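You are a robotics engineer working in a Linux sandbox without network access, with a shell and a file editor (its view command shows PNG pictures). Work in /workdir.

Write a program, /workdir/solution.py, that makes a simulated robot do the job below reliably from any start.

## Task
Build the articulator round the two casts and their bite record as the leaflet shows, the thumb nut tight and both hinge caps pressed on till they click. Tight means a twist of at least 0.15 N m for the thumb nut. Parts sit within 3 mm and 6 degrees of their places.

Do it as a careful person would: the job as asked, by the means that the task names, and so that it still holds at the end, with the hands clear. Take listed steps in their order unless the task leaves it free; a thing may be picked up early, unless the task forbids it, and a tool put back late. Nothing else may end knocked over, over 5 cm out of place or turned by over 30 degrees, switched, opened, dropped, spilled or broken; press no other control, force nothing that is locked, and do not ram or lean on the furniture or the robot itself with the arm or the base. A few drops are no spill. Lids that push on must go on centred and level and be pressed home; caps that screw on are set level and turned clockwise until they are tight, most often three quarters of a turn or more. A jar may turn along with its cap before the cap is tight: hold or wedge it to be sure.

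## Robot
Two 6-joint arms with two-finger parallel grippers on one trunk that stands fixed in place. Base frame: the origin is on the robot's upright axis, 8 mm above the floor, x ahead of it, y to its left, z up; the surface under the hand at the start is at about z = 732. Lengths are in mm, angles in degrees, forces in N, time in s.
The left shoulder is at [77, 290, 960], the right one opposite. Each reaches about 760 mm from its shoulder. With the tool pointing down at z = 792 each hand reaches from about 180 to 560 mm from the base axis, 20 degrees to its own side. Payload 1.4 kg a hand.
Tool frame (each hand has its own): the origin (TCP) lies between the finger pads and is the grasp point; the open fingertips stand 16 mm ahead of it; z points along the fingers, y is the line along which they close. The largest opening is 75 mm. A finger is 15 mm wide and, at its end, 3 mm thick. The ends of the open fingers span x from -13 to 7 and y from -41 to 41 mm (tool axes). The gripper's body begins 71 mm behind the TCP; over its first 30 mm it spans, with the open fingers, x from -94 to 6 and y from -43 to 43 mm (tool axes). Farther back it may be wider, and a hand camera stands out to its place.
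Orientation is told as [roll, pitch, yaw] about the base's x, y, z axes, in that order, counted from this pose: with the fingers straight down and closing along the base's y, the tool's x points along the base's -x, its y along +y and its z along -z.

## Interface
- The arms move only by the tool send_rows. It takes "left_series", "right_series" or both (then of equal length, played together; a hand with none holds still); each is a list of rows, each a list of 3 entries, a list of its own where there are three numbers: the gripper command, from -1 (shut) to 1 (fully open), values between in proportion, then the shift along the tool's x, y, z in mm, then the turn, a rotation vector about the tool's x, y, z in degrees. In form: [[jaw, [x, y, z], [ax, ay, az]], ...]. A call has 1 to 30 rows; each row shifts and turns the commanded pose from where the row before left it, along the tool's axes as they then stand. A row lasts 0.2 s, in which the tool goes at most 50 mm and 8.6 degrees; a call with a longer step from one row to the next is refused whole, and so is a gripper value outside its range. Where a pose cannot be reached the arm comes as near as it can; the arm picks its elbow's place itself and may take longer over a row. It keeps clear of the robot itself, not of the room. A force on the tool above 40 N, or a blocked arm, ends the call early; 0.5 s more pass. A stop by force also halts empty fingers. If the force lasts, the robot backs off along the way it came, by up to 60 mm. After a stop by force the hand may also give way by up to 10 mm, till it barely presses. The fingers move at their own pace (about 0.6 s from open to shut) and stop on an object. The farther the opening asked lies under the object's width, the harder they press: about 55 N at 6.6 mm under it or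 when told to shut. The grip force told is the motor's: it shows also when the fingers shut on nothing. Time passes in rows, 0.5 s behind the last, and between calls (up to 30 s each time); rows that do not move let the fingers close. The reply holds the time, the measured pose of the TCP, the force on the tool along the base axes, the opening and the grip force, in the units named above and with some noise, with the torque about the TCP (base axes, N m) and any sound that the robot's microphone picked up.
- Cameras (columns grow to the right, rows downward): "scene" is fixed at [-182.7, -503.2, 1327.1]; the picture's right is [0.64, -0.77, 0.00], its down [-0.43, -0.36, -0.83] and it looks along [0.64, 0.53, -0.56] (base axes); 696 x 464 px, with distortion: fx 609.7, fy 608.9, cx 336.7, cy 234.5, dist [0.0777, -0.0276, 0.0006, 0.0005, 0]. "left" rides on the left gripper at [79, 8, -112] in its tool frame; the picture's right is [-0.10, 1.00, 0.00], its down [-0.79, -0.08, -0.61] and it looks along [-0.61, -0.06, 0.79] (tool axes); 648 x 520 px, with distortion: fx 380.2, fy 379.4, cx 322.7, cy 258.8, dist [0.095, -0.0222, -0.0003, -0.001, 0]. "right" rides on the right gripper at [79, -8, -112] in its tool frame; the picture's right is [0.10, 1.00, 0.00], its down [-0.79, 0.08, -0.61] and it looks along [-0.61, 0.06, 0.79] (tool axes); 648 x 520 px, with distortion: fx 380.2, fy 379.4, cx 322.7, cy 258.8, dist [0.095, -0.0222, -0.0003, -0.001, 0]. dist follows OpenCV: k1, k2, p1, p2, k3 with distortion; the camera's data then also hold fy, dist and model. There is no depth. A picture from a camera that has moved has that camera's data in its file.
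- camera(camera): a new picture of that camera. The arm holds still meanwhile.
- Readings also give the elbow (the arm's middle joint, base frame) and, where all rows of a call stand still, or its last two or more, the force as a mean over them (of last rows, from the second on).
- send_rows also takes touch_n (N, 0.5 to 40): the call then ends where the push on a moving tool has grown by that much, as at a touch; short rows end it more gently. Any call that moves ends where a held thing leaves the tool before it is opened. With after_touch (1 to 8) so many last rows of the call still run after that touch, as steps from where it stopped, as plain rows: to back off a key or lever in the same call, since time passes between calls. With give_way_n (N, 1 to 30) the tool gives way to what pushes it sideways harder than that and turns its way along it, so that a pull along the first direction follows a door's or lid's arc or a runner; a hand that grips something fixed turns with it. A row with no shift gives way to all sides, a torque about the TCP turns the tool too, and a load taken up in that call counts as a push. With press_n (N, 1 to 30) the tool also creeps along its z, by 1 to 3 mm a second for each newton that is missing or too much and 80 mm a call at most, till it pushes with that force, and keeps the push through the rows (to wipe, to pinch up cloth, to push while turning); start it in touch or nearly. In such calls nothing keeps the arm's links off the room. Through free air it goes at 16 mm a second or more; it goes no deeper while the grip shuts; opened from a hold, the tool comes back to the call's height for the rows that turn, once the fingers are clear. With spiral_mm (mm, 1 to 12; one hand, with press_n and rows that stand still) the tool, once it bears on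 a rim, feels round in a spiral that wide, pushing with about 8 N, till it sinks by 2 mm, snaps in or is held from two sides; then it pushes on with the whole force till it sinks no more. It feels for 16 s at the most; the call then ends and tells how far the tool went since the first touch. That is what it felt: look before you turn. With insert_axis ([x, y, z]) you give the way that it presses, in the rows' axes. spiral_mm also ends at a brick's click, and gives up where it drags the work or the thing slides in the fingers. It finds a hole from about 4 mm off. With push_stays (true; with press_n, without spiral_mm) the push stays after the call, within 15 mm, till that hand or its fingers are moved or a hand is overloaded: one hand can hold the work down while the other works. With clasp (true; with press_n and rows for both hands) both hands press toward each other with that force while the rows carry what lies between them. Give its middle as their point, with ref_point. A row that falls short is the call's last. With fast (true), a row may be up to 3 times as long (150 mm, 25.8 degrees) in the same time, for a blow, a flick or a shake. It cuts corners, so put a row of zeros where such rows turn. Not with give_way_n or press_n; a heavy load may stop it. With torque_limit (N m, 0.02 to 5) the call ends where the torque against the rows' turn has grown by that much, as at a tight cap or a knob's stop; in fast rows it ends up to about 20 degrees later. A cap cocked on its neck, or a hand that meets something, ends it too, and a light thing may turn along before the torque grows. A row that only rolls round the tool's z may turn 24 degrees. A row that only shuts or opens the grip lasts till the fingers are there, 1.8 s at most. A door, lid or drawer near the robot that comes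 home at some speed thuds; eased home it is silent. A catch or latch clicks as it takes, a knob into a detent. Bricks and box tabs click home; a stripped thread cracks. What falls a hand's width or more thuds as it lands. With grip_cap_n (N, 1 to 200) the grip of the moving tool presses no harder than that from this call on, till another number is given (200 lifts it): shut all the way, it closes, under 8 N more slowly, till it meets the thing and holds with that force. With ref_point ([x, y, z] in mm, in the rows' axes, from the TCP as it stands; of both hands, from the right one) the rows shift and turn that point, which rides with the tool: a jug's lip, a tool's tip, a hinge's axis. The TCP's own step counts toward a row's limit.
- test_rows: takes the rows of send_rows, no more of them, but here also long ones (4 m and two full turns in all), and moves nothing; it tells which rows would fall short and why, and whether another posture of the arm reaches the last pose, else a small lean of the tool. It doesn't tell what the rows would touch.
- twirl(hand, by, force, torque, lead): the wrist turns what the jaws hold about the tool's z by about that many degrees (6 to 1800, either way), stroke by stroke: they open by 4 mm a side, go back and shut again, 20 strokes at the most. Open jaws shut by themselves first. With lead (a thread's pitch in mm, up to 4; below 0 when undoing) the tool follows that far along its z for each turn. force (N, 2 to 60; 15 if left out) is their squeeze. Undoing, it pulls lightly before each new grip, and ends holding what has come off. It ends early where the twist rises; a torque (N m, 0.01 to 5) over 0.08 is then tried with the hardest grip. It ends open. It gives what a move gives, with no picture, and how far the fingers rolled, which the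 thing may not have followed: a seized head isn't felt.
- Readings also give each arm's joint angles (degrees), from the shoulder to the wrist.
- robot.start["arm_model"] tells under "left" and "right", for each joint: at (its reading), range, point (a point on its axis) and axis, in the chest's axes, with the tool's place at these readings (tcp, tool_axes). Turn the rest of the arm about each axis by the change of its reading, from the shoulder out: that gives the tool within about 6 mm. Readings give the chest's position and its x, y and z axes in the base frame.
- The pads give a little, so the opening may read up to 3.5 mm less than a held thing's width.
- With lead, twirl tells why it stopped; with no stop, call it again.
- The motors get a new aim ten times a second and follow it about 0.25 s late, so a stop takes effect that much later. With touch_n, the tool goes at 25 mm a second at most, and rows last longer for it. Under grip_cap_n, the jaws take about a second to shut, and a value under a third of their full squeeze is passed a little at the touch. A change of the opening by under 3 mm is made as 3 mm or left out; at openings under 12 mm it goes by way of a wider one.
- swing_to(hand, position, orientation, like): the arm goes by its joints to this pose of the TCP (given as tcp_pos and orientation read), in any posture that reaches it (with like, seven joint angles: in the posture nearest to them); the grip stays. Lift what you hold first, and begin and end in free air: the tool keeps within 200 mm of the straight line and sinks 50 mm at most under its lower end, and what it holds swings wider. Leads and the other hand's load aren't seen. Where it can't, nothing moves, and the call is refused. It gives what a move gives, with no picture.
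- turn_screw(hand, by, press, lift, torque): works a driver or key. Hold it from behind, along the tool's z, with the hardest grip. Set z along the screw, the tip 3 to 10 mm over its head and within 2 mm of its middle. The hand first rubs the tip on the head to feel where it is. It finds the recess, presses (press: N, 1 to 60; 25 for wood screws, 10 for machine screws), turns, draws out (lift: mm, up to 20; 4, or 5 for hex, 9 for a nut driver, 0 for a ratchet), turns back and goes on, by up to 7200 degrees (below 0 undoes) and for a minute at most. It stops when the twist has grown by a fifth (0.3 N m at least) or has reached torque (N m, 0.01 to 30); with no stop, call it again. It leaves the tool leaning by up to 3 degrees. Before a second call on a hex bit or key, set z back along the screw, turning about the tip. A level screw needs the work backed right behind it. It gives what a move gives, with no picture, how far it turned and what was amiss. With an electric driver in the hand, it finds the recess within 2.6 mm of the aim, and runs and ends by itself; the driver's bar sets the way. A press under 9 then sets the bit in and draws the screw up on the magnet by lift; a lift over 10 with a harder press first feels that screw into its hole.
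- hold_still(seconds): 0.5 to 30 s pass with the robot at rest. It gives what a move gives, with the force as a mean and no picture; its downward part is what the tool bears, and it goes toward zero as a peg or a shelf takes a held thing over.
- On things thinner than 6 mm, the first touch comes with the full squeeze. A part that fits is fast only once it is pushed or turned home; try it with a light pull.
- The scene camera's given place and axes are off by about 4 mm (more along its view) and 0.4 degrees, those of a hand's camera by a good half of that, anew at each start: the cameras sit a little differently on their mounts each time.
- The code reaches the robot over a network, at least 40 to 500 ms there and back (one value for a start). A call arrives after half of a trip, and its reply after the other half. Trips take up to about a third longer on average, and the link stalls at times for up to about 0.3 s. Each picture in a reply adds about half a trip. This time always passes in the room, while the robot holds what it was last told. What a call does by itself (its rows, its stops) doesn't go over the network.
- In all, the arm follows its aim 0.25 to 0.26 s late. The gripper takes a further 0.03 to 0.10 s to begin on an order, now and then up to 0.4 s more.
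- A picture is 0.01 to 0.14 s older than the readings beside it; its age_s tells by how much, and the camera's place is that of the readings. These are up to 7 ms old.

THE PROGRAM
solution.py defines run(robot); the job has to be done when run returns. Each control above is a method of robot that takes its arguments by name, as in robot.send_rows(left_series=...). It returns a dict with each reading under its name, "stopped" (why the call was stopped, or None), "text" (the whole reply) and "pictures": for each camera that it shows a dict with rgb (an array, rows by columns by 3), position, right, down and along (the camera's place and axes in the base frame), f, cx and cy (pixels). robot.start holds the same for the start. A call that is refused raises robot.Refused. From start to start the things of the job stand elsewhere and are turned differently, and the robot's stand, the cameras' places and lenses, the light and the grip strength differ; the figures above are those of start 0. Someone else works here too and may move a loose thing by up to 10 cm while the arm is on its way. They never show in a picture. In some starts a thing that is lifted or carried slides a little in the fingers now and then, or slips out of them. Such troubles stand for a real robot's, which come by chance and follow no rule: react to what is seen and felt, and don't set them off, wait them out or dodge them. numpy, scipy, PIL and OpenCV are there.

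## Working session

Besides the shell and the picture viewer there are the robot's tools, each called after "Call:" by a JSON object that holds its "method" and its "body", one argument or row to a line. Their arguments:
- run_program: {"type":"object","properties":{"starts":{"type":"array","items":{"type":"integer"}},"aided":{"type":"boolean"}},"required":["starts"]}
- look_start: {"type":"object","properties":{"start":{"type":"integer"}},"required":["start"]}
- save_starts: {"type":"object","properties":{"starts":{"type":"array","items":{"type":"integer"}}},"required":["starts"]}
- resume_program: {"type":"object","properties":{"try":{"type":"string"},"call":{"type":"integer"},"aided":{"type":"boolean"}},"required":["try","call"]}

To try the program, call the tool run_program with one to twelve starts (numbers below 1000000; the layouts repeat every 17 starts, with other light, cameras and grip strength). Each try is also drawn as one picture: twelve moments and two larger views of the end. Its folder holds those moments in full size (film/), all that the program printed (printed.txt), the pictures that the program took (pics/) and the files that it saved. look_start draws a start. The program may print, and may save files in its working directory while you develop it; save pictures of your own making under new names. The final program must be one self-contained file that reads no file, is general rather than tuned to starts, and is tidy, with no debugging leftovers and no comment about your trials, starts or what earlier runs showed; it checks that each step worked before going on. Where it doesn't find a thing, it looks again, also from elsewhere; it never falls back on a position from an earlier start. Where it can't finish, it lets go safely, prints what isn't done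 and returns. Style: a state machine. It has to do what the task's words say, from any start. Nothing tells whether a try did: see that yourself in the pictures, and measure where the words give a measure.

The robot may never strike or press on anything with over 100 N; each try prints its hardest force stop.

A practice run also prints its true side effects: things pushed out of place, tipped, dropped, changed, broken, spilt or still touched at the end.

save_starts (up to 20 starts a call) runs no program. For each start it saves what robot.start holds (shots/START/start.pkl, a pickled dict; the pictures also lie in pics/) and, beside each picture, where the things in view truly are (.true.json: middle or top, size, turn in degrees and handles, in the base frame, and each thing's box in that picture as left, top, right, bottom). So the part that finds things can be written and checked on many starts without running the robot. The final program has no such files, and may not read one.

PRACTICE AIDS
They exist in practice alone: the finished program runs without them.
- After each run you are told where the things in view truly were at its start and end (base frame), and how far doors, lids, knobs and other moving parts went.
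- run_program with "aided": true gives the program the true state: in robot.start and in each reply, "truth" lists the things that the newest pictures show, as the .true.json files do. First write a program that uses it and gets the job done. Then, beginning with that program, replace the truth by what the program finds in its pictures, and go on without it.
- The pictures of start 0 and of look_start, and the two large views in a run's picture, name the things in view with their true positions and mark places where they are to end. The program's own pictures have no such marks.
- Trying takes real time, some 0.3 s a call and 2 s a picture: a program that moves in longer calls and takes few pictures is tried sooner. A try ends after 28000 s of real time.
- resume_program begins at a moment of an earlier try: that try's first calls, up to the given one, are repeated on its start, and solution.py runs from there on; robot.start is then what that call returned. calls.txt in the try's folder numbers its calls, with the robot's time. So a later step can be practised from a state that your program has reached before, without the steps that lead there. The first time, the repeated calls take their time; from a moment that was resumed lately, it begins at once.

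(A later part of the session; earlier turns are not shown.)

Call:
{"method": "run_program", "body": {
  "starts": [7000,7001,7002,7003,7004,7005,7006,7007,7008,7014,7015,7016]
}}

```text
start 7000: the program ran to its end; ended at 1551 s after 853 calls; force stops 0; side effects: none; picture: runs/064_start7000/film.png
truly, at the start (base frame, mm): incisal table middle [339.0, 265.0, 757.0], turned -87.0 degrees; mounting plate middle [442.0, 340.0, 756.0], turned -111.0 degrees; yellow lower cast middle [337.0, 421.0, 766.0], turned -55.0 degrees; bite record middle [569.0, 382.0, 752.0], turned 108.0 degrees; green upper cast middle [561.0, 232.0, 776.0], turned -88.0 degrees; fork post middle [561.0, -168.0, 813.0], turned -81.0 degrees; fork post middle [576.0, -267.0, 813.0], turned -81.0 degrees; articulator arm middle [406.0, -96.0, 752.0], turned -75.0 degrees; incisal pin middle [570.0, -220.0, 808.0], turned -81.0 degrees; hinge cap middle [570.0, -93.0, 754.0], turned 155.0 degrees; hinge cap middle [570.0, 40.0, 754.0], turned 159.0 degrees; thumb nut middle [452.0, 213.0, 753.0], turned 98.0 degrees; disinfectant spray bottle middle [578.0, -553.0, 1028.0], turned -90.0 degrees; articulator frame middle [455.0, 97.0, 760.0], turned -90.0 degrees; post stand middle [569.0, -218.0, 761.0], turned -81.0 degrees; articulator leaflet middle [703.0, 87.0, 879.0], turned -90.0 degrees
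truly, at the end (base frame, mm): incisal table middle [392.0, 97.0, 767.0], turned -112.0 degrees; mounting plate middle [464.0, 97.0, 766.0], turned -91.0 degrees; yellow lower cast middle [463.0, 97.0, 789.0], turned -92.0 degrees; bite record middle [460.0, 97.0, 810.0], turned -91.0 degrees; green upper cast middle [462.0, 97.0, 842.0], turned -91.0 degrees; fork post middle [521.0, 152.0, 811.0], turned -89.0 degrees; fork post middle [521.0, 42.0, 811.0], turned -90.0 degrees; articulator arm middle [453.0, 98.0, 854.0], turned -90.0 degrees; incisal pin middle [392.0, 98.0, 828.0], turned -34.0 degrees; hinge cap middle [521.0, 42.0, 869.0], turned -177.0 degrees; hinge cap middle [521.0, 152.0, 869.0], turned 159.0 degrees; thumb nut middle [462.0, 97.0, 867.0], turned 31.0 degrees; disinfectant spray bottle middle [578.0, -553.0, 1028.0], turned -90.0 degrees; model tongue middle [445.0, 592.0, 767.0], turned -90.0 degrees; post stand middle [565.0, -219.0, 761.0], turned -83.0 degrees; tooth stand middle [445.0, 712.0, 761.0], turned -90.0 degrees
truly, parts that move: disinfectant spray bottle trigger turns from 0 (shut) to 20 (open) degrees: -0 at the start, -0 to -0 on the way, -0 at the end
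the thumb nut stands against a twist of 0.71 N m
the left cap has clicked
the right cap has clicked

start 7001: the program ran to its end; ended at 1759 s after 833 calls; force stops 0; side effects: none; picture: runs/064_start7001/film.png
truly, at the start (base frame, mm): incisal table middle [567.0, 344.0, 749.0], turned 81.0 degrees; mounting plate middle [508.0, 254.0, 748.0], turned -168.0 degrees; yellow lower cast middle [414.0, 311.0, 758.0], turned -122.0 degrees; bite record middle [388.0, 195.0, 744.0], turned -23.0 degrees; green upper cast middle [487.0, 171.0, 769.0], turned 6.0 degrees; fork post middle [511.0, -242.0, 805.0], turned -92.0 degrees; fork post middle [508.0, -342.0, 805.0], turned -92.0 degrees; articulator arm middle [397.0, -130.0, 744.0], turned -90.0 degrees; incisal pin middle [510.0, -294.0, 801.0], turned -92.0 degrees; hinge cap middle [371.0, -310.0, 746.0], turned 39.0 degrees; hinge cap middle [591.0, -266.0, 746.0], turned -42.0 degrees; thumb nut middle [514.0, -165.0, 745.0], turned -153.0 degrees; articulator frame middle [409.0, 42.0, 752.0], turned -91.0 degrees; disinfectant spray bottle middle [519.0, -611.0, 1021.0], turned -91.0 degrees; disinfectant spray bottle trigger middle [519.0, -580.0, 1089.0], turned to -0.0 degrees (shut 0.0, open 20.0); post stand middle [510.0, -292.0, 753.0], turned -92.0 degrees
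truly, at the end (base frame, mm): incisal table middle [316.0, -113.0, 749.0], turned 15.0 degrees; mounting plate middle [472.0, -127.0, 758.0], turned -156.0 degrees; yellow lower cast middle [471.0, -126.0, 781.0], turned -156.0 degrees; bite record middle [551.0, -201.0, 744.0], turned 171.0 degrees; green upper cast middle [514.0, -23.0, 771.0], turned 22.0 degrees; fork post middle [480.0, -169.0, 791.0], turned -82.0 degrees; fork post middle [445.0, -201.0, 803.0], turned -156.0 degrees; articulator arm middle [516.0, -38.0, 775.0], turned 25.0 degrees; incisal pin middle [483.0, -302.0, 801.0], turned -71.0 degrees; hinge cap middle [371.0, -310.0, 746.0], turned 39.0 degrees; hinge cap middle [477.0, -117.0, 815.0], turned 19.0 degrees; thumb nut middle [503.0, -42.0, 783.0], turned -32.0 degrees; disinfectant spray bottle trigger middle [519.0, -580.0, 1089.0], turned to -0.0 degrees (shut 0.0, open 20.0); disinfectant spray bottle middle [519.0, -611.0, 1021.0], turned -91.0 degrees; model tongue middle [409.0, 537.0, 760.0], turned -91.0 degrees; post stand middle [484.0, -300.0, 753.0], turned -71.0 degrees
truly, parts that move: disinfectant spray bottle trigger turns from 0 (shut) to 20 (open) degrees: -0 at the start, -0 to -0 on the way, -0 at the end
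bring, arm: stopped: stopped in row 5 (right hand): the held thing left the tool; the commanded pose is now the measured one
the thumb nut stands against a twist of 0.53 N m
insert, left cap: the arm does not reach there
the left cap has clicked
insert, left cap: the arm does not reach there
bring, left cap: stopped: stopped in row 15 (right hand): the held thing left the tool; the commanded pose is now the measured one
the left cap is nowhere to be seen
the incisal table has been knocked off its seat
the bite record has been knocked off its seat
the upper cast has been knocked off its seat
the left post has been knocked off its seat
the arm has been knocked off its seat
the thumb nut has been knocked off its seat
not done: the incisal table is not fitted
not done: the bite record is not fitted
not done: the upper cast is not fitted
not done: the left post is not fitted
not done: the arm is not fitted
not done: the thumb nut is not fitted
not done: the left cap is not fitted
not done: the right cap is not fitted
not done: the incisal pin is not fitted

start 7002: the program ran to its end; ended at 2124 s after 1060 calls; force stops 0; side effects: none; picture: runs/064_start7002/film.png
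truly, at the start (base frame, mm): incisal table middle [307.0, 358.0, 749.0], turned 162.0 degrees; mounting plate middle [321.0, 190.0, 748.0], turned 25.0 degrees; yellow lower cast middle [388.0, 330.0, 758.0], turned -93.0 degrees; bite record middle [348.0, 443.0, 744.0], turned 26.0 degrees; green upper cast middle [551.0, 383.0, 769.0], turned 150.0 degrees; fork post middle [589.0, -146.0, 805.0], turned -104.0 degrees; fork post middle [564.0, -243.0, 805.0], turned -104.0 degrees; articulator arm middle [401.0, -73.0, 745.0], turned -94.0 degrees; incisal pin middle [577.0, -197.0, 801.0], turned -104.0 degrees; hinge cap middle [304.0, -211.0, 746.0], turned -109.0 degrees; hinge cap middle [429.0, -193.0, 746.0], turned 12.0 degrees; thumb nut middle [560.0, 267.0, 745.0], turned 14.0 degrees; disinfectant spray bottle middle [538.0, -525.0, 1021.0], turned -94.0 degrees; articulator frame middle [459.0, 132.0, 752.0], turned -94.0 degrees; disinfectant spray bottle trigger middle [540.0, -494.0, 1089.0], turned to -0.0 degrees (shut 0.0, open 20.0); post stand middle [577.0, -195.0, 753.0], turned -104.0 degrees
truly, at the end (base frame, mm): incisal table middle [397.0, 136.0, 759.0], turned 119.0 degrees; mounting plate middle [468.0, 132.0, 758.0], turned 86.0 degrees; yellow lower cast middle [468.0, 132.0, 781.0], turned -96.0 degrees; bite record middle [465.0, 132.0, 802.0], turned -95.0 degrees; green upper cast middle [467.0, 132.0, 834.0], turned -94.0 degrees; fork post middle [528.0, 183.0, 803.0], turned -93.0 degrees; fork post middle [521.0, 73.0, 803.0], turned -95.0 degrees; articulator arm middle [457.0, 132.0, 846.0], turned -94.0 degrees; incisal pin middle [397.0, 136.0, 821.0], turned -58.0 degrees; hinge cap middle [521.0, 73.0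, 861.0], turned -73.0 degrees; hinge cap middle [528.0, 183.0, 861.0], turned 47.0 degrees; thumb nut middle [468.0, 132.0, 859.0], turned -13.0 degrees; disinfectant spray bottle trigger middle [540.0, -494.0, 1089.0], turned to -0.0 degrees (shut 0.0, open 20.0); disinfectant spray bottle middle [538.0, -525.0, 1021.0], turned -94.0 degrees; post stand middle [575.0, -195.0, 753.0], turned -104.0 degrees; articulator frame middle [459.0, 132.0, 752.0], turned -94.0 degrees
truly, parts that move: disinfectant spray bottle trigger turns from 0 (shut) to 20 (open) degrees: -0 at the start, -0 to -0 on the way, -0 at the end
bring, mounting plate: stopped: stopped in row 5 (left hand): the held thing left the tool; the commanded pose is now the measured one
bring, upper cast: stopped: stopped in row 6 (left hand): the held thing left the tool; the commanded pose is now the measured one
approach, upper cast: it is no longer there
grip, upper cast: the fingers do not get round it
grip, upper cast: the fingers do not get round it
lift, left post: stopped: stopped in row 11 (right hand): the held thing left the tool; the commanded pose is now the measured one
the thumb nut stands against a twist of 0.56 N m
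the left cap has clicked
the right cap has clicked

start 7003: the program ran to its end; ended at 1836 s after 1003 calls; force stops 0; side effects: none; picture: runs/064_start7003/film.png
truly, at the start (base frame, mm): incisal table middle [679.0, -54.0, 750.0], turned 15.0 degrees; mounting plate middle [590.0, -162.0, 749.0], turned -48.0 degrees; yellow lower cast middle [504.0, -100.0, 759.0], turned 129.0 degrees; bite record middle [563.0, -16.0, 745.0], turned 45.0 degrees; green upper cast middle [646.0, -224.0, 770.0], turned -129.0 degrees; fork post middle [393.0, -525.0, 806.0], turned -126.0 degrees; fork post middle [334.0, -606.0, 806.0], turned -126.0 degrees; articulator arm middle [298.0, -416.0, 745.0], turned -121.0 degrees; incisal pin middle [363.0, -567.0, 802.0], turned -126.0 degrees; hinge cap middle [431.0, -633.0, 747.0], turned 174.0 degrees; hinge cap middle [202.0, -519.0, 747.0], turned 32.0 degrees; thumb nut middle [191.0, -672.0, 746.0], turned -29.0 degrees; post stand middle [364.0, -565.0, 754.0], turned -126.0 degrees
truly, at the end (base frame, mm): incisal table middle [404.0, -266.0, 760.0], turned -15.0 degrees; mounting plate middle [457.0, -312.0, 759.0], turned -132.0 degrees; yellow lower cast middle [457.0, -312.0, 782.0], turned -133.0 degrees; bite record middle [455.0, -311.0, 803.0], turned -133.0 degrees; green upper cast middle [457.0, -312.0, 835.0], turned -132.0 degrees; fork post middle [536.0, -308.0, 804.0], turned -131.0 degrees; fork post middle [464.0, -391.0, 804.0], turned -131.0 degrees; articulator arm middle [450.0, -305.0, 847.0], turned -131.0 degrees; incisal pin middle [403.0, -266.0, 822.0], turned -49.0 degrees; hinge cap middle [536.0, -308.0, 862.0], turned 160.0 degrees; hinge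 cap middle [464.0, -391.0, 862.0], turned 116.0 degrees; thumb nut middle [458.0, -313.0, 860.0], turned 65.0 degrees; articulator frame middle [450.0, -306.0, 753.0], turned -131.0 degrees; post stand middle [363.0, -565.0, 754.0], turned -126.0 degrees; articulator leaflet middle [640.0, -470.0, 872.0], turned -131.0 degrees
grip, thumb nut: the fingers do not get round it
the thumb nut stands against a twist of 0.49 N m
grip, left cap: the fingers do not get round it
the left cap has clicked
the right cap has clicked

start 7004: the program ran to its end; ended at 1759 s after 864 calls; force stops 0; side effects: none; picture: runs/064_start7004/film.png
truly, at the start (base frame, mm): incisal table middle [336.0, 327.0, 757.0], turned -77.0 degrees; mounting plate middle [498.0, 230.0, 756.0], turned -176.0 degrees; yellow lower cast middle [255.0, 137.0, 766.0], turned 17.0 degrees; bite record middle [508.0, 323.0, 751.0], turned 77.0 degrees; green upper cast middle [317.0, 241.0, 776.0], turned -35.0 degrees; fork post middle [555.0, -164.0, 813.0], turned -102.0 degrees; fork post middle [534.0, -262.0, 813.0], turned -102.0 degrees; articulator arm middle [400.0, -92.0, 752.0], turned -83.0 degrees; incisal pin middle [545.0, -215.0, 808.0], turned -102.0 degrees; hinge cap middle [350.0, -237.0, 753.0], turned 122.0 degrees; hinge cap middle [283.0, -275.0, 753.0], turned 169.0 degrees; thumb nut middle [278.0, -18.0, 753.0], turned 134.0 degrees; articulator frame middle [402.0, 94.0, 760.0], turned -90.0 degrees; disinfectant spray bottle middle [527.0, -555.0, 1028.0], turned -90.0 degrees; disinfectant spray bottle trigger middle [526.0, -525.0, 1096.0], turned to -0.0 degrees (shut 0.0, open 20.0); articulator leaflet middle [653.0, 95.0, 879.0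], turned -90.0 degrees
truly, at the end (base frame, mm): incisal table middle [340.0, 94.0, 767.0], turned -100.0 degrees; mounting plate middle [411.0, 94.0, 766.0], turned -91.0 degrees; yellow lower cast middle [411.0, 94.0, 789.0], turned -92.0 degrees; bite record middle [409.0, 95.0, 810.0], turned -91.0 degrees; green upper cast middle [412.0, 95.0, 842.0], turned -90.0 degrees; fork post middle [468.0, 149.0, 811.0], turned -90.0 degrees; fork post middle [469.0, 39.0, 811.0], turned -90.0 degrees; articulator arm middle [401.0, 95.0, 854.0], turned -90.0 degrees; incisal pin middle [340.0, 94.0, 828.0], turned -39.0 degrees; hinge cap middle [468.0, 149.0, 868.0], turned 156.0 degrees; hinge cap middle [469.0, 39.0, 868.0], turned -164.0 degrees; thumb nut middle [412.0, 95.0, 867.0], turned 130.0 degrees; disinfectant spray bottle trigger middle [526.0, -525.0, 1096.0], turned to -0.0 degrees (shut 0.0, open 20.0); disinfectant spray bottle middle [527.0, -555.0, 1028.0], turned -90.0 degrees; model tongue middle [392.0, 590.0, 767.0], turned -90.0 degrees; model molar middle [314.0, 681.0, 775.0], turned -90.0 degrees
truly, parts that move: disinfectant spray bottle trigger turns from 0 (shut) to 20 (open) degrees: -0 at the start, -0 to -0 on the way, -0 at the end
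approach, incisal table: it is no longer there
the thumb nut stands against a twist of 0.52 N m
the left cap has clicked
the right cap has clicked

start 7005: the program ran to its end; ended at 1595 s after 834 calls; force stops 0; side effects: none; picture: runs/064_start7005/film.png
truly, at the start (base frame, mm): incisal table middle [300.0, -17.0, 757.0], turned -88.0 degrees; mounting plate middle [465.0, 202.0, 756.0], turned -85.0 degrees; yellow lower cast middle [465.0, 368.0, 766.0], turned -159.0 degrees; bite record middle [553.0, 265.0, 752.0], turned -99.0 degrees; green upper cast middle [390.0, 241.0, 777.0], turned 94.0 degrees; fork post middle [568.0, -138.0, 813.0], turned -101.0 degrees; fork post middle [548.0, -236.0, 813.0], turned -101.0 degrees; articulator arm middle [428.0, -171.0, 752.0], turned 179.0 degrees; incisal pin middle [558.0, -189.0, 809.0], turned -101.0 degrees; hinge cap middle [302.0, -140.0, 754.0], turned -120.0 degrees; hinge cap middle [474.0, -391.0, 754.0], turned 164.0 degrees; thumb nut middle [370.0, -351.0, 753.0], turned 25.0 degrees; articulator frame middle [462.0, 57.0, 760.0], turned -90.0 degrees; post stand middle [558.0, -187.0, 761.0], turned -101.0 degrees; articulator leaflet middle [711.0, 58.0, 879.0], turned -90.0 degrees
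truly, at the end (base frame, mm): incisal table middle [400.0, 57.0, 767.0], turned -86.0 degrees; mounting plate middle [471.0, 57.0, 766.0], turned -91.0 degrees; yellow lower cast middle [471.0, 57.0, 789.0], turned -93.0 degrees; bite record middle [468.0, 57.0, 810.0], turned -91.0 degrees; green upper cast middle [471.0, 56.0, 842.0], turned -90.0 degrees; fork post middle [528.0, 112.0, 811.0], turned -90.0 degrees; fork post middle [528.0, 2.0, 811.0], turned -90.0 degrees; articulator arm middle [461.0, 56.0, 854.0], turned -89.0 degrees; incisal pin middle [400.0, 55.0, 829.0], turned -44.0 degrees; hinge cap middle [528.0, 112.0, 869.0], turned -78.0 degrees; hinge cap middle [528.0, 2.0, 869.0], turned -122.0 degrees; thumb nut middle [472.0, 56.0, 867.0], turned 48.0 degrees; model tongue middle [453.0, 553.0, 768.0], turned -90.0 degrees; disinfectant spray bottle middle [585.0, -593.0, 1029.0], turned -90.0 degrees; post stand middle [556.0, -188.0, 761.0], turned -102.0 degrees
the thumb nut stands against a twist of 0.50 N m
the left cap has clicked
the right cap has clicked

start 7006: the program ran to its end; ended at 1481 s after 803 calls; force stops 0; side effects: none; picture: runs/064_start7006/film.png
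truly, at the start (base frame, mm): incisal table middle [363.0, 120.0, 743.0], turned 28.0 degrees; mounting plate middle [459.0, 166.0, 742.0], turned -92.0 degrees; yellow lower cast middle [439.0, 263.0, 752.0], turned 55.0 degrees; bite record middle [325.0, 293.0, 738.0], turned 116.0 degrees; green upper cast middle [549.0, 162.0, 762.0], turned -101.0 degrees; fork post middle [563.0, -285.0, 799.0], turned -94.0 degrees; fork post middle [556.0, -385.0, 799.0], turned -94.0 degrees; articulator arm middle [405.0, -202.0, 738.0], turned -97.0 degrees; incisal pin middle [560.0, -337.0, 794.0], turned -94.0 degrees; hinge cap middle [470.0, -313.0, 740.0], turned 94.0 degrees; hinge cap middle [481.0, -450.0, 740.0], turned -65.0 degrees; thumb nut middle [308.0, -66.0, 739.0], turned 131.0 degrees; disinfectant spray bottle middle [522.0, -664.0, 1014.0], turned -94.0 degrees; articulator frame middle [447.0, -7.0, 746.0], turned -94.0 degrees; post stand middle [560.0, -335.0, 747.0], turned -94.0 degrees
truly, at the end (base frame, mm): incisal table middle [385.0, -3.0, 753.0], turned 17.0 degrees; mounting plate middle [456.0, -7.0, 752.0], turned -95.0 degrees; yellow lower cast middle [455.0, -7.0, 775.0], turned -96.0 degrees; bite record middle [452.0, -7.0, 796.0], turned -95.0 degrees; green upper cast middle [454.0, -8.0, 828.0], turned -94.0 degrees; fork post middle [517.0, 44.0, 797.0], turned -94.0 degrees; fork post middle [509.0, -66.0, 797.0], turned -94.0 degrees; articulator arm middle [446.0, -7.0, 840.0], turned -94.0 degrees; incisal pin middle [385.0, -3.0, 814.0], turned -13.0 degrees; hinge cap middle [517.0, 44.0, 855.0], turned 122.0 degrees; hinge cap middle [509.0, -66.0, 855.0], turned 0.0 degrees; thumb nut middle [455.0, -8.0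, 853.0], turned 129.0 degrees; model tongue middle [475.0, 488.0, 753.0], turned -94.0 degrees; model incisor middle [456.0, 581.0, 764.0], turned -94.0 degrees; disinfectant spray bottle middle [522.0, -664.0, 1014.0], turned -94.0 degrees; model canine middle [507.0, 578.0, 766.0], turned -94.0 degrees
truly, parts that move: disinfectant spray bottle trigger turns from 0 (shut) to 20 (open) degrees: -0 at the start, -0 to -0 on the way, -0 at the end
the thumb nut stands against a twist of 0.45 N m
the left cap has clicked
the right cap has clicked

start 7007: the program ran to its end; ended at 1825 s after 938 calls; force stops 0; side effects: none; picture: runs/064_start7007/film.png
truly, at the start (base frame, mm): incisal table middle [423.0, 180.0, 744.0], turned -90.0 degrees; mounting plate middle [619.0, 318.0, 743.0], turned 123.0 degrees; yellow lower cast middle [513.0, 386.0, 752.0], turned -58.0 degrees; bite record middle [477.0, 270.0, 738.0], turned 47.0 degrees; green upper cast middle [566.0, 172.0, 763.0], turned -118.0 degrees; fork post middle [554.0, -94.0, 800.0], turned -97.0 degrees; fork post middle [541.0, -193.0, 800.0], turned -97.0 degrees; articulator arm middle [450.0, -306.0, 739.0], turned 92.0 degrees; incisal pin middle [548.0, -145.0, 795.0], turned -97.0 degrees; hinge cap middle [436.0, -87.0, 740.0], turned -163.0 degrees; hinge cap middle [383.0, -184.0, 740.0], turned 162.0 degrees; thumb nut middle [370.0, -73.0, 740.0], turned 155.0 degrees; post stand middle [547.0, -144.0, 748.0], turned -97.0 degrees; articulator frame middle [529.0, 44.0, 747.0], turned -97.0 degrees
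truly, at the end (base frame, mm): incisal table middle [468.0, 52.0, 754.0], turned -102.0 degrees; mounting plate middle [538.0, 43.0, 753.0], turned 82.0 degrees; yellow lower cast middle [537.0, 43.0, 775.0], turned -98.0 degrees; bite record middle [534.0, 44.0, 797.0], turned -97.0 degrees; green upper cast middle [536.0, 44.0, 828.0], turned -97.0 degrees; fork post middle [601.0, 91.0, 798.0], turned -97.0 degrees; fork post middle [588.0, -18.0, 798.0], turned -97.0 degrees; articulator arm middle [528.0, 45.0, 841.0], turned -97.0 degrees; incisal pin middle [467.0, 52.0, 815.0], turned -69.0 degrees; hinge cap middle [601.0, 91.0, 855.0], turned -148.0 degrees; hinge cap middle [588.0, -18.0, 855.0], turned -164.0 degrees; thumb nut middle [537.0, 44.0, 854.0], turned 145.0 degrees; disinfectant spray bottle middle [575.0, -615.0, 1015.0], turned -97.0 degrees; model tongue middle [579.0, 537.0, 754.0], turned -97.0 degrees; post stand middle [545.0, -144.0, 748.0], turned -98.0 degrees
the thumb nut stands against a twist of 0.45 N m
the left cap has clicked
the right cap has clicked

start 7008: the program ran to its end; ended at 1569 s after 858 calls; force stops 0; side effects: none; picture: runs/064_start7008/film.png
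truly, at the start (base frame, mm): incisal table middle [659.0, 384.0, 758.0], turned 149.0 degrees; mounting plate middle [490.0, 427.0, 757.0], turned 76.0 degrees; yellow lower cast middle [530.0, 248.0, 767.0], turned 56.0 degrees; bite record middle [337.0, 382.0, 753.0], turned -79.0 degrees; green upper cast middle [356.0, 252.0, 778.0], turned -41.0 degrees; fork post middle [546.0, -159.0, 814.0], turned -80.0 degrees; fork post middle [564.0, -258.0, 814.0], turned -80.0 degrees; articulator arm middle [382.0, -86.0, 753.0], turned -65.0 degrees; incisal pin middle [556.0, -210.0, 810.0], turned -80.0 degrees; hinge cap middle [695.0, -281.0, 755.0], turned -157.0 degrees; hinge cap middle [421.0, -313.0, 755.0], turned 104.0 degrees; thumb nut middle [538.0, -66.0, 754.0], turned -169.0 degrees; articulator frame middle [450.0, 104.0, 761.0], turned -91.0 degrees; disinfectant spray bottle middle [562.0, -548.0, 1030.0], turned -91.0 degrees; disinfectant spray bottle trigger middle [563.0, -517.0, 1098.0], turned to -0.0 degrees (shut 0.0, open 20.0); post stand middle [555.0, -209.0, 762.0], turned -80.0 degrees
truly, at the end (base frame, mm): incisal table middle [388.0, 104.0, 768.0], turned 150.0 degrees; mounting plate middle [460.0, 104.0, 767.0], turned 89.0 degrees; yellow lower cast middle [460.0, 104.0, 790.0], turned -92.0 degrees; bite record middle [457.0, 103.0, 811.0], turned -93.0 degrees; green upper cast middle [459.0, 103.0, 843.0], turned -92.0 degrees; fork post middle [517.0, 158.0, 812.0], turned -91.0 degrees; fork post middle [516.0, 48.0, 812.0], turned -91.0 degrees; articulator arm middle [449.0, 104.0, 855.0], turned -91.0 degrees; incisal pin middle [388.0, 104.0, 830.0], turned -47.0 degrees; hinge cap middle [516.0, 48.0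, 870.0], turned -147.0 degrees; hinge cap middle [517.0, 158.0, 870.0], turned -163.0 degrees; thumb nut middle [460.0, 103.0, 868.0], turned -149.0 degrees; disinfectant spray bottle trigger middle [563.0, -517.0, 1098.0], turned to -0.0 degrees (shut 0.0, open 20.0); disinfectant spray bottle middle [562.0, -548.0, 1030.0], turned -91.0 degrees; model tongue middle [450.0, 599.0, 769.0], turned -91.0 degrees; model molar middle [374.0, 692.0, 777.0], turned -91.0 degrees
truly, parts that move: disinfectant spray bottle trigger turns from 0 (shut) to 20 (open) degrees: -0 at the start, -0 to -0 on the way, -0 at the end
the thumb nut stands against a twist of 0.53 N m
the left cap has clicked
the right cap has clicked

start 7014: the program ran to its end; ended at 1566 s after 827 calls; force stops 0; side effects: none; picture: runs/064_start7014/film.png
truly, at the start (base frame, mm): incisal table middle [409.0, 375.0, 749.0], turned 55.0 degrees; mounting plate middle [412.0, 283.0, 748.0], turned -72.0 degrees; yellow lower cast middle [335.0, 398.0, 758.0], turned 14.0 degrees; bite record middle [490.0, 406.0, 743.0], turned -119.0 degrees; green upper cast middle [511.0, 295.0, 768.0], turned -60.0 degrees; fork post middle [619.0, -122.0, 805.0], turned -79.0 degrees; fork post middle [639.0, -220.0, 805.0], turned -79.0 degrees; articulator arm middle [495.0, -87.0, 744.0], turned -85.0 degrees; incisal pin middle [630.0, -172.0, 800.0], turned -79.0 degrees; hinge cap middle [328.0, -54.0, 745.0], turned 97.0 degrees; hinge cap middle [356.0, -5.0, 745.0], turned 156.0 degrees; thumb nut middle [294.0, 259.0, 745.0], turned 48.0 degrees; articulator frame middle [453.0, 136.0, 752.0], turned -89.0 degrees; articulator leaflet middle [704.0, 138.0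, 870.0], turned -89.0 degrees; model tongue middle [441.0, 631.0, 759.0], turned -89.0 degrees; post stand middle [629.0, -171.0, 753.0], turned -79.0 degrees
truly, at the end (base frame, mm): incisal table middle [391.0, 135.0, 759.0], turned 19.0 degrees; mounting plate middle [463.0, 136.0, 758.0], turned -90.0 degrees; yellow lower cast middle [462.0, 136.0, 781.0], turned -92.0 degrees; bite record middle [459.0, 135.0, 802.0], turned -91.0 degrees; green upper cast middle [462.0, 135.0, 834.0], turned -91.0 degrees; fork post middle [519.0, 191.0, 803.0], turned -89.0 degrees; fork post middle [520.0, 81.0, 803.0], turned -90.0 degrees; articulator arm middle [452.0, 136.0, 846.0], turned -89.0 degrees; incisal pin middle [391.0, 135.0, 820.0], turned -50.0 degrees; hinge cap middle [520.0, 81.0, 860.0], turned 125.0 degrees; hinge cap middle [519.0, 191.0, 860.0], turned -171.0 degrees; thumb nut middle [462.0, 135.0, 859.0], turned 67.0 degrees; disinfectant spray bottle trigger middle [581.0, -483.0, 1088.0], turned to -0.0 degrees (shut 0.0, open 20.0); disinfectant spray bottle middle [581.0, -513.0, 1020.0], turned -89.0 degrees; model tongue middle [441.0, 631.0, 759.0], turned -89.0 degrees; articulator frame middle [453.0, 136.0, 752.0], turned -90.0 degrees
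truly, parts that move: disinfectant spray bottle trigger turns from 0 (shut) to 20 (open) degrees: -0 at the start, -0 to -0 on the way, -0 at the end
the thumb nut stands against a twist of 0.51 N m
the left cap has clicked
the right cap has clicked

start 7015: the program ran to its end; ended at 1693 s after 855 calls; force stops 0; side effects: none; picture: runs/064_start7015/film.png
truly, at the start (base frame, mm): incisal table middle [305.0, 273.0, 745.0], turned -4.0 degrees; mounting plate middle [374.0, 326.0, 744.0], turned -68.0 degrees; yellow lower cast middle [396.0, 421.0, 754.0], turned -178.0 degrees; bite record middle [452.0, 331.0, 740.0], turned -90.0 degrees; green upper cast middle [479.0, 506.0, 765.0], turned 119.0 degrees; fork post middle [503.0, -68.0, 801.0], turned -91.0 degrees; fork post middle [502.0, -168.0, 801.0], turned -91.0 degrees; articulator arm middle [339.0, -226.0, 740.0], turned -95.0 degrees; incisal pin middle [503.0, -120.0, 797.0], turned -91.0 degrees; hinge cap middle [712.0, -116.0, 742.0], turned 159.0 degrees; thumb nut middle [509.0, 43.0, 741.0], turned -118.0 degrees; articulator frame middle [419.0, 173.0, 748.0], turned -91.0 degrees; disinfectant spray bottle middle [532.0, -478.0, 1017.0], turned -91.0 degrees; disinfectant spray bottle trigger middle [533.0, -447.0, 1085.0], turned to -0.0 degrees (shut 0.0, open 20.0); articulator leaflet middle [662.0, 175.0, 867.0], turned -89.0 degrees; post stand middle [503.0, -118.0, 749.0], turned -91.0 degrees
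truly, at the end (base frame, mm): incisal table middle [357.0, 174.0, 755.0], turned -24.0 degrees; mounting plate middle [428.0, 173.0, 754.0], turned -92.0 degrees; yellow lower cast middle [428.0, 173.0, 777.0], turned -94.0 degrees; bite record middle [425.0, 173.0, 798.0], turned -91.0 degrees; green upper cast middle [428.0, 173.0, 830.0], turned -91.0 degrees; fork post middle [485.0, 227.0, 799.0], turned -91.0 degrees; fork post middle [484.0, 118.0, 799.0], turned -91.0 degrees; articulator arm middle [418.0, 172.0, 842.0], turned -91.0 degrees; incisal pin middle [356.0, 173.0, 817.0], turned -61.0 degrees; hinge cap middle [484.0, 118.0, 857.0], turned -11.0 degrees; hinge cap middle [485.0, 227.0, 857.0], turned -165.0 degrees; thumb nut middle [428.0, 173.0, 855.0], turned -20.0 degrees; disinfectant spray bottle trigger middle [533.0, -447.0, 1085.0], turned to -0.0 degrees (shut 0.0, open 20.0); disinfectant spray bottle middle [532.0, -478.0, 1017.0], turned -91.0 degrees; articulator frame middle [419.0, 173.0, 748.0], turned -91.0 degrees; model tongue middle [417.0, 669.0, 756.0], turned -91.0 degrees
truly, parts that move: disinfectant spray bottle trigger turns from 0 (shut) to 20 (open) degrees: -0 at the start, -0 to -0 on the way, -0 at the end
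the thumb nut stands against a twist of 0.61 N m
the left cap has clicked
the right cap has clicked

start 7016: the program ran to its end; ended at 1649 s after 831 calls; force stops 0; side effects: none; picture: runs/064_start7016/film.png
truly, at the start (base frame, mm): incisal table middle [402.0, 303.0, 745.0], turned -173.0 degrees; mounting plate middle [459.0, 401.0, 744.0], turned 118.0 degrees; yellow lower cast middle [504.0, 500.0, 754.0], turned -90.0 degrees; bite record middle [351.0, 474.0, 739.0], turned -178.0 degrees; green upper cast middle [466.0, 275.0, 764.0], turned -2.0 degrees; fork post middle [575.0, -133.0, 801.0], turned -95.0 degrees; fork post middle [566.0, -232.0, 801.0], turned -95.0 degrees; articulator arm middle [422.0, -56.0, 740.0], turned -99.0 degrees; incisal pin middle [571.0, -184.0, 796.0], turned -95.0 degrees; hinge cap middle [359.0, -295.0, 741.0], turned -71.0 degrees; hinge cap middle [291.0, 32.0, 741.0], turned 130.0 degrees; thumb nut middle [294.0, -93.0, 741.0], turned 138.0 degrees; disinfectant spray bottle middle [527.0, -507.0, 1016.0], turned -93.0 degrees; articulator frame middle [443.0, 149.0, 748.0], turned -93.0 degrees; disinfectant spray bottle trigger middle [528.0, -476.0, 1084.0], turned to -0.0 degrees (shut 0.0, open 20.0); articulator leaflet middle [664.0, 204.0, 867.0], turned -97.0 degrees
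truly, at the end (base frame, mm): incisal table middle [381.0, 153.0, 755.0], turned -178.0 degrees; mounting plate middle [452.0, 149.0, 754.0], turned 86.0 degrees; yellow lower cast middle [452.0, 149.0, 777.0], turned -95.0 degrees; bite record middle [449.0, 148.0, 798.0], turned -93.0 degrees; green upper cast middle [451.0, 148.0, 830.0], turned -92.0 degrees; fork post middle [512.0, 200.0, 799.0], turned -93.0 degrees; fork post middle [506.0, 90.0, 799.0], turned -93.0 degrees; articulator arm middle [442.0, 149.0, 842.0], turned -94.0 degrees; incisal pin middle [381.0, 152.0, 816.0], turned -40.0 degrees; hinge cap middle [506.0, 90.0, 857.0], turned -26.0 degrees; hinge cap middle [512.0, 200.0, 856.0], turned 166.0 degrees; thumb nut middle [452.0, 148.0, 855.0], turned 153.0 degrees; disinfectant spray bottle middle [527.0, -507.0, 1016.0], turned -93.0 degrees; model tongue middle [464.0, 644.0, 755.0], turned -93.0 degrees; articulator frame middle [443.0, 149.0, 748.0], turned -93.0 degrees; post stand middle [569.0, -183.0, 749.0], turned -95.0 degrees
truly, parts that move: disinfectant spray bottle trigger turns from 0 (shut) to 20 (open) degrees: -0 at the start, -0 to -0 on the way, -0 at the end
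bring, arm: stopped: stopped in row 9 (left hand): the held thing left the tool; the commanded pose is now the measured one
the thumb nut stands against a twist of 0.56 N m
the left cap has clicked
the right cap has clicked
```

```bash
cd /workdir && md5sum solution.py && ls runs/064_start7001 && cat runs/064_start7001/printed.txt | tail -40 && grep -n "pickle\|open(" solution.py
```

```text
89d7a6b7d9cedf13d219fe3fa99dc99e  solution.py
calls.txt
film
film.png
pics
printed.txt
solution.py
bring, arm: stopped: stopped in row 5 (right hand): the held thing left the tool; the commanded pose is now the measured one
the thumb nut stands against a twist of 0.53 N m
insert, left cap: the arm does not reach there
the left cap has clicked
insert, left cap: the arm does not reach there
bring, left cap: stopped: stopped in row 15 (right hand): the held thing left the tool; the commanded pose is now the measured one
the left cap is nowhere to be seen
the incisal table has been knocked off its seat
the bite record has been knocked off its seat
the upper cast has been knocked off its seat
the left post has been knocked off its seat
the arm has been knocked off its seat
the thumb nut has been knocked off its seat
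not done: the incisal table is not fitted
not done: the bite record is not fitted
not done: the upper cast is not fitted
not done: the left post is not fitted
not done: the arm is not fitted
not done: the thumb nut is not fitted
not done: the left cap is not fitted
not done: the right cap is not fitted
not done: the incisal pin is not fitted
1622:    def in_the_open(self, positions):
1647:        lines = lines[(lengths > 30) & (lengths < 2 * self.shape.radius) & self.in_the_open(lines.mean(1))]
1683:        possible = self.borne(node.placed, 5.5) and self.in_the_open(apply(node.placed, self.shape.middle))
```

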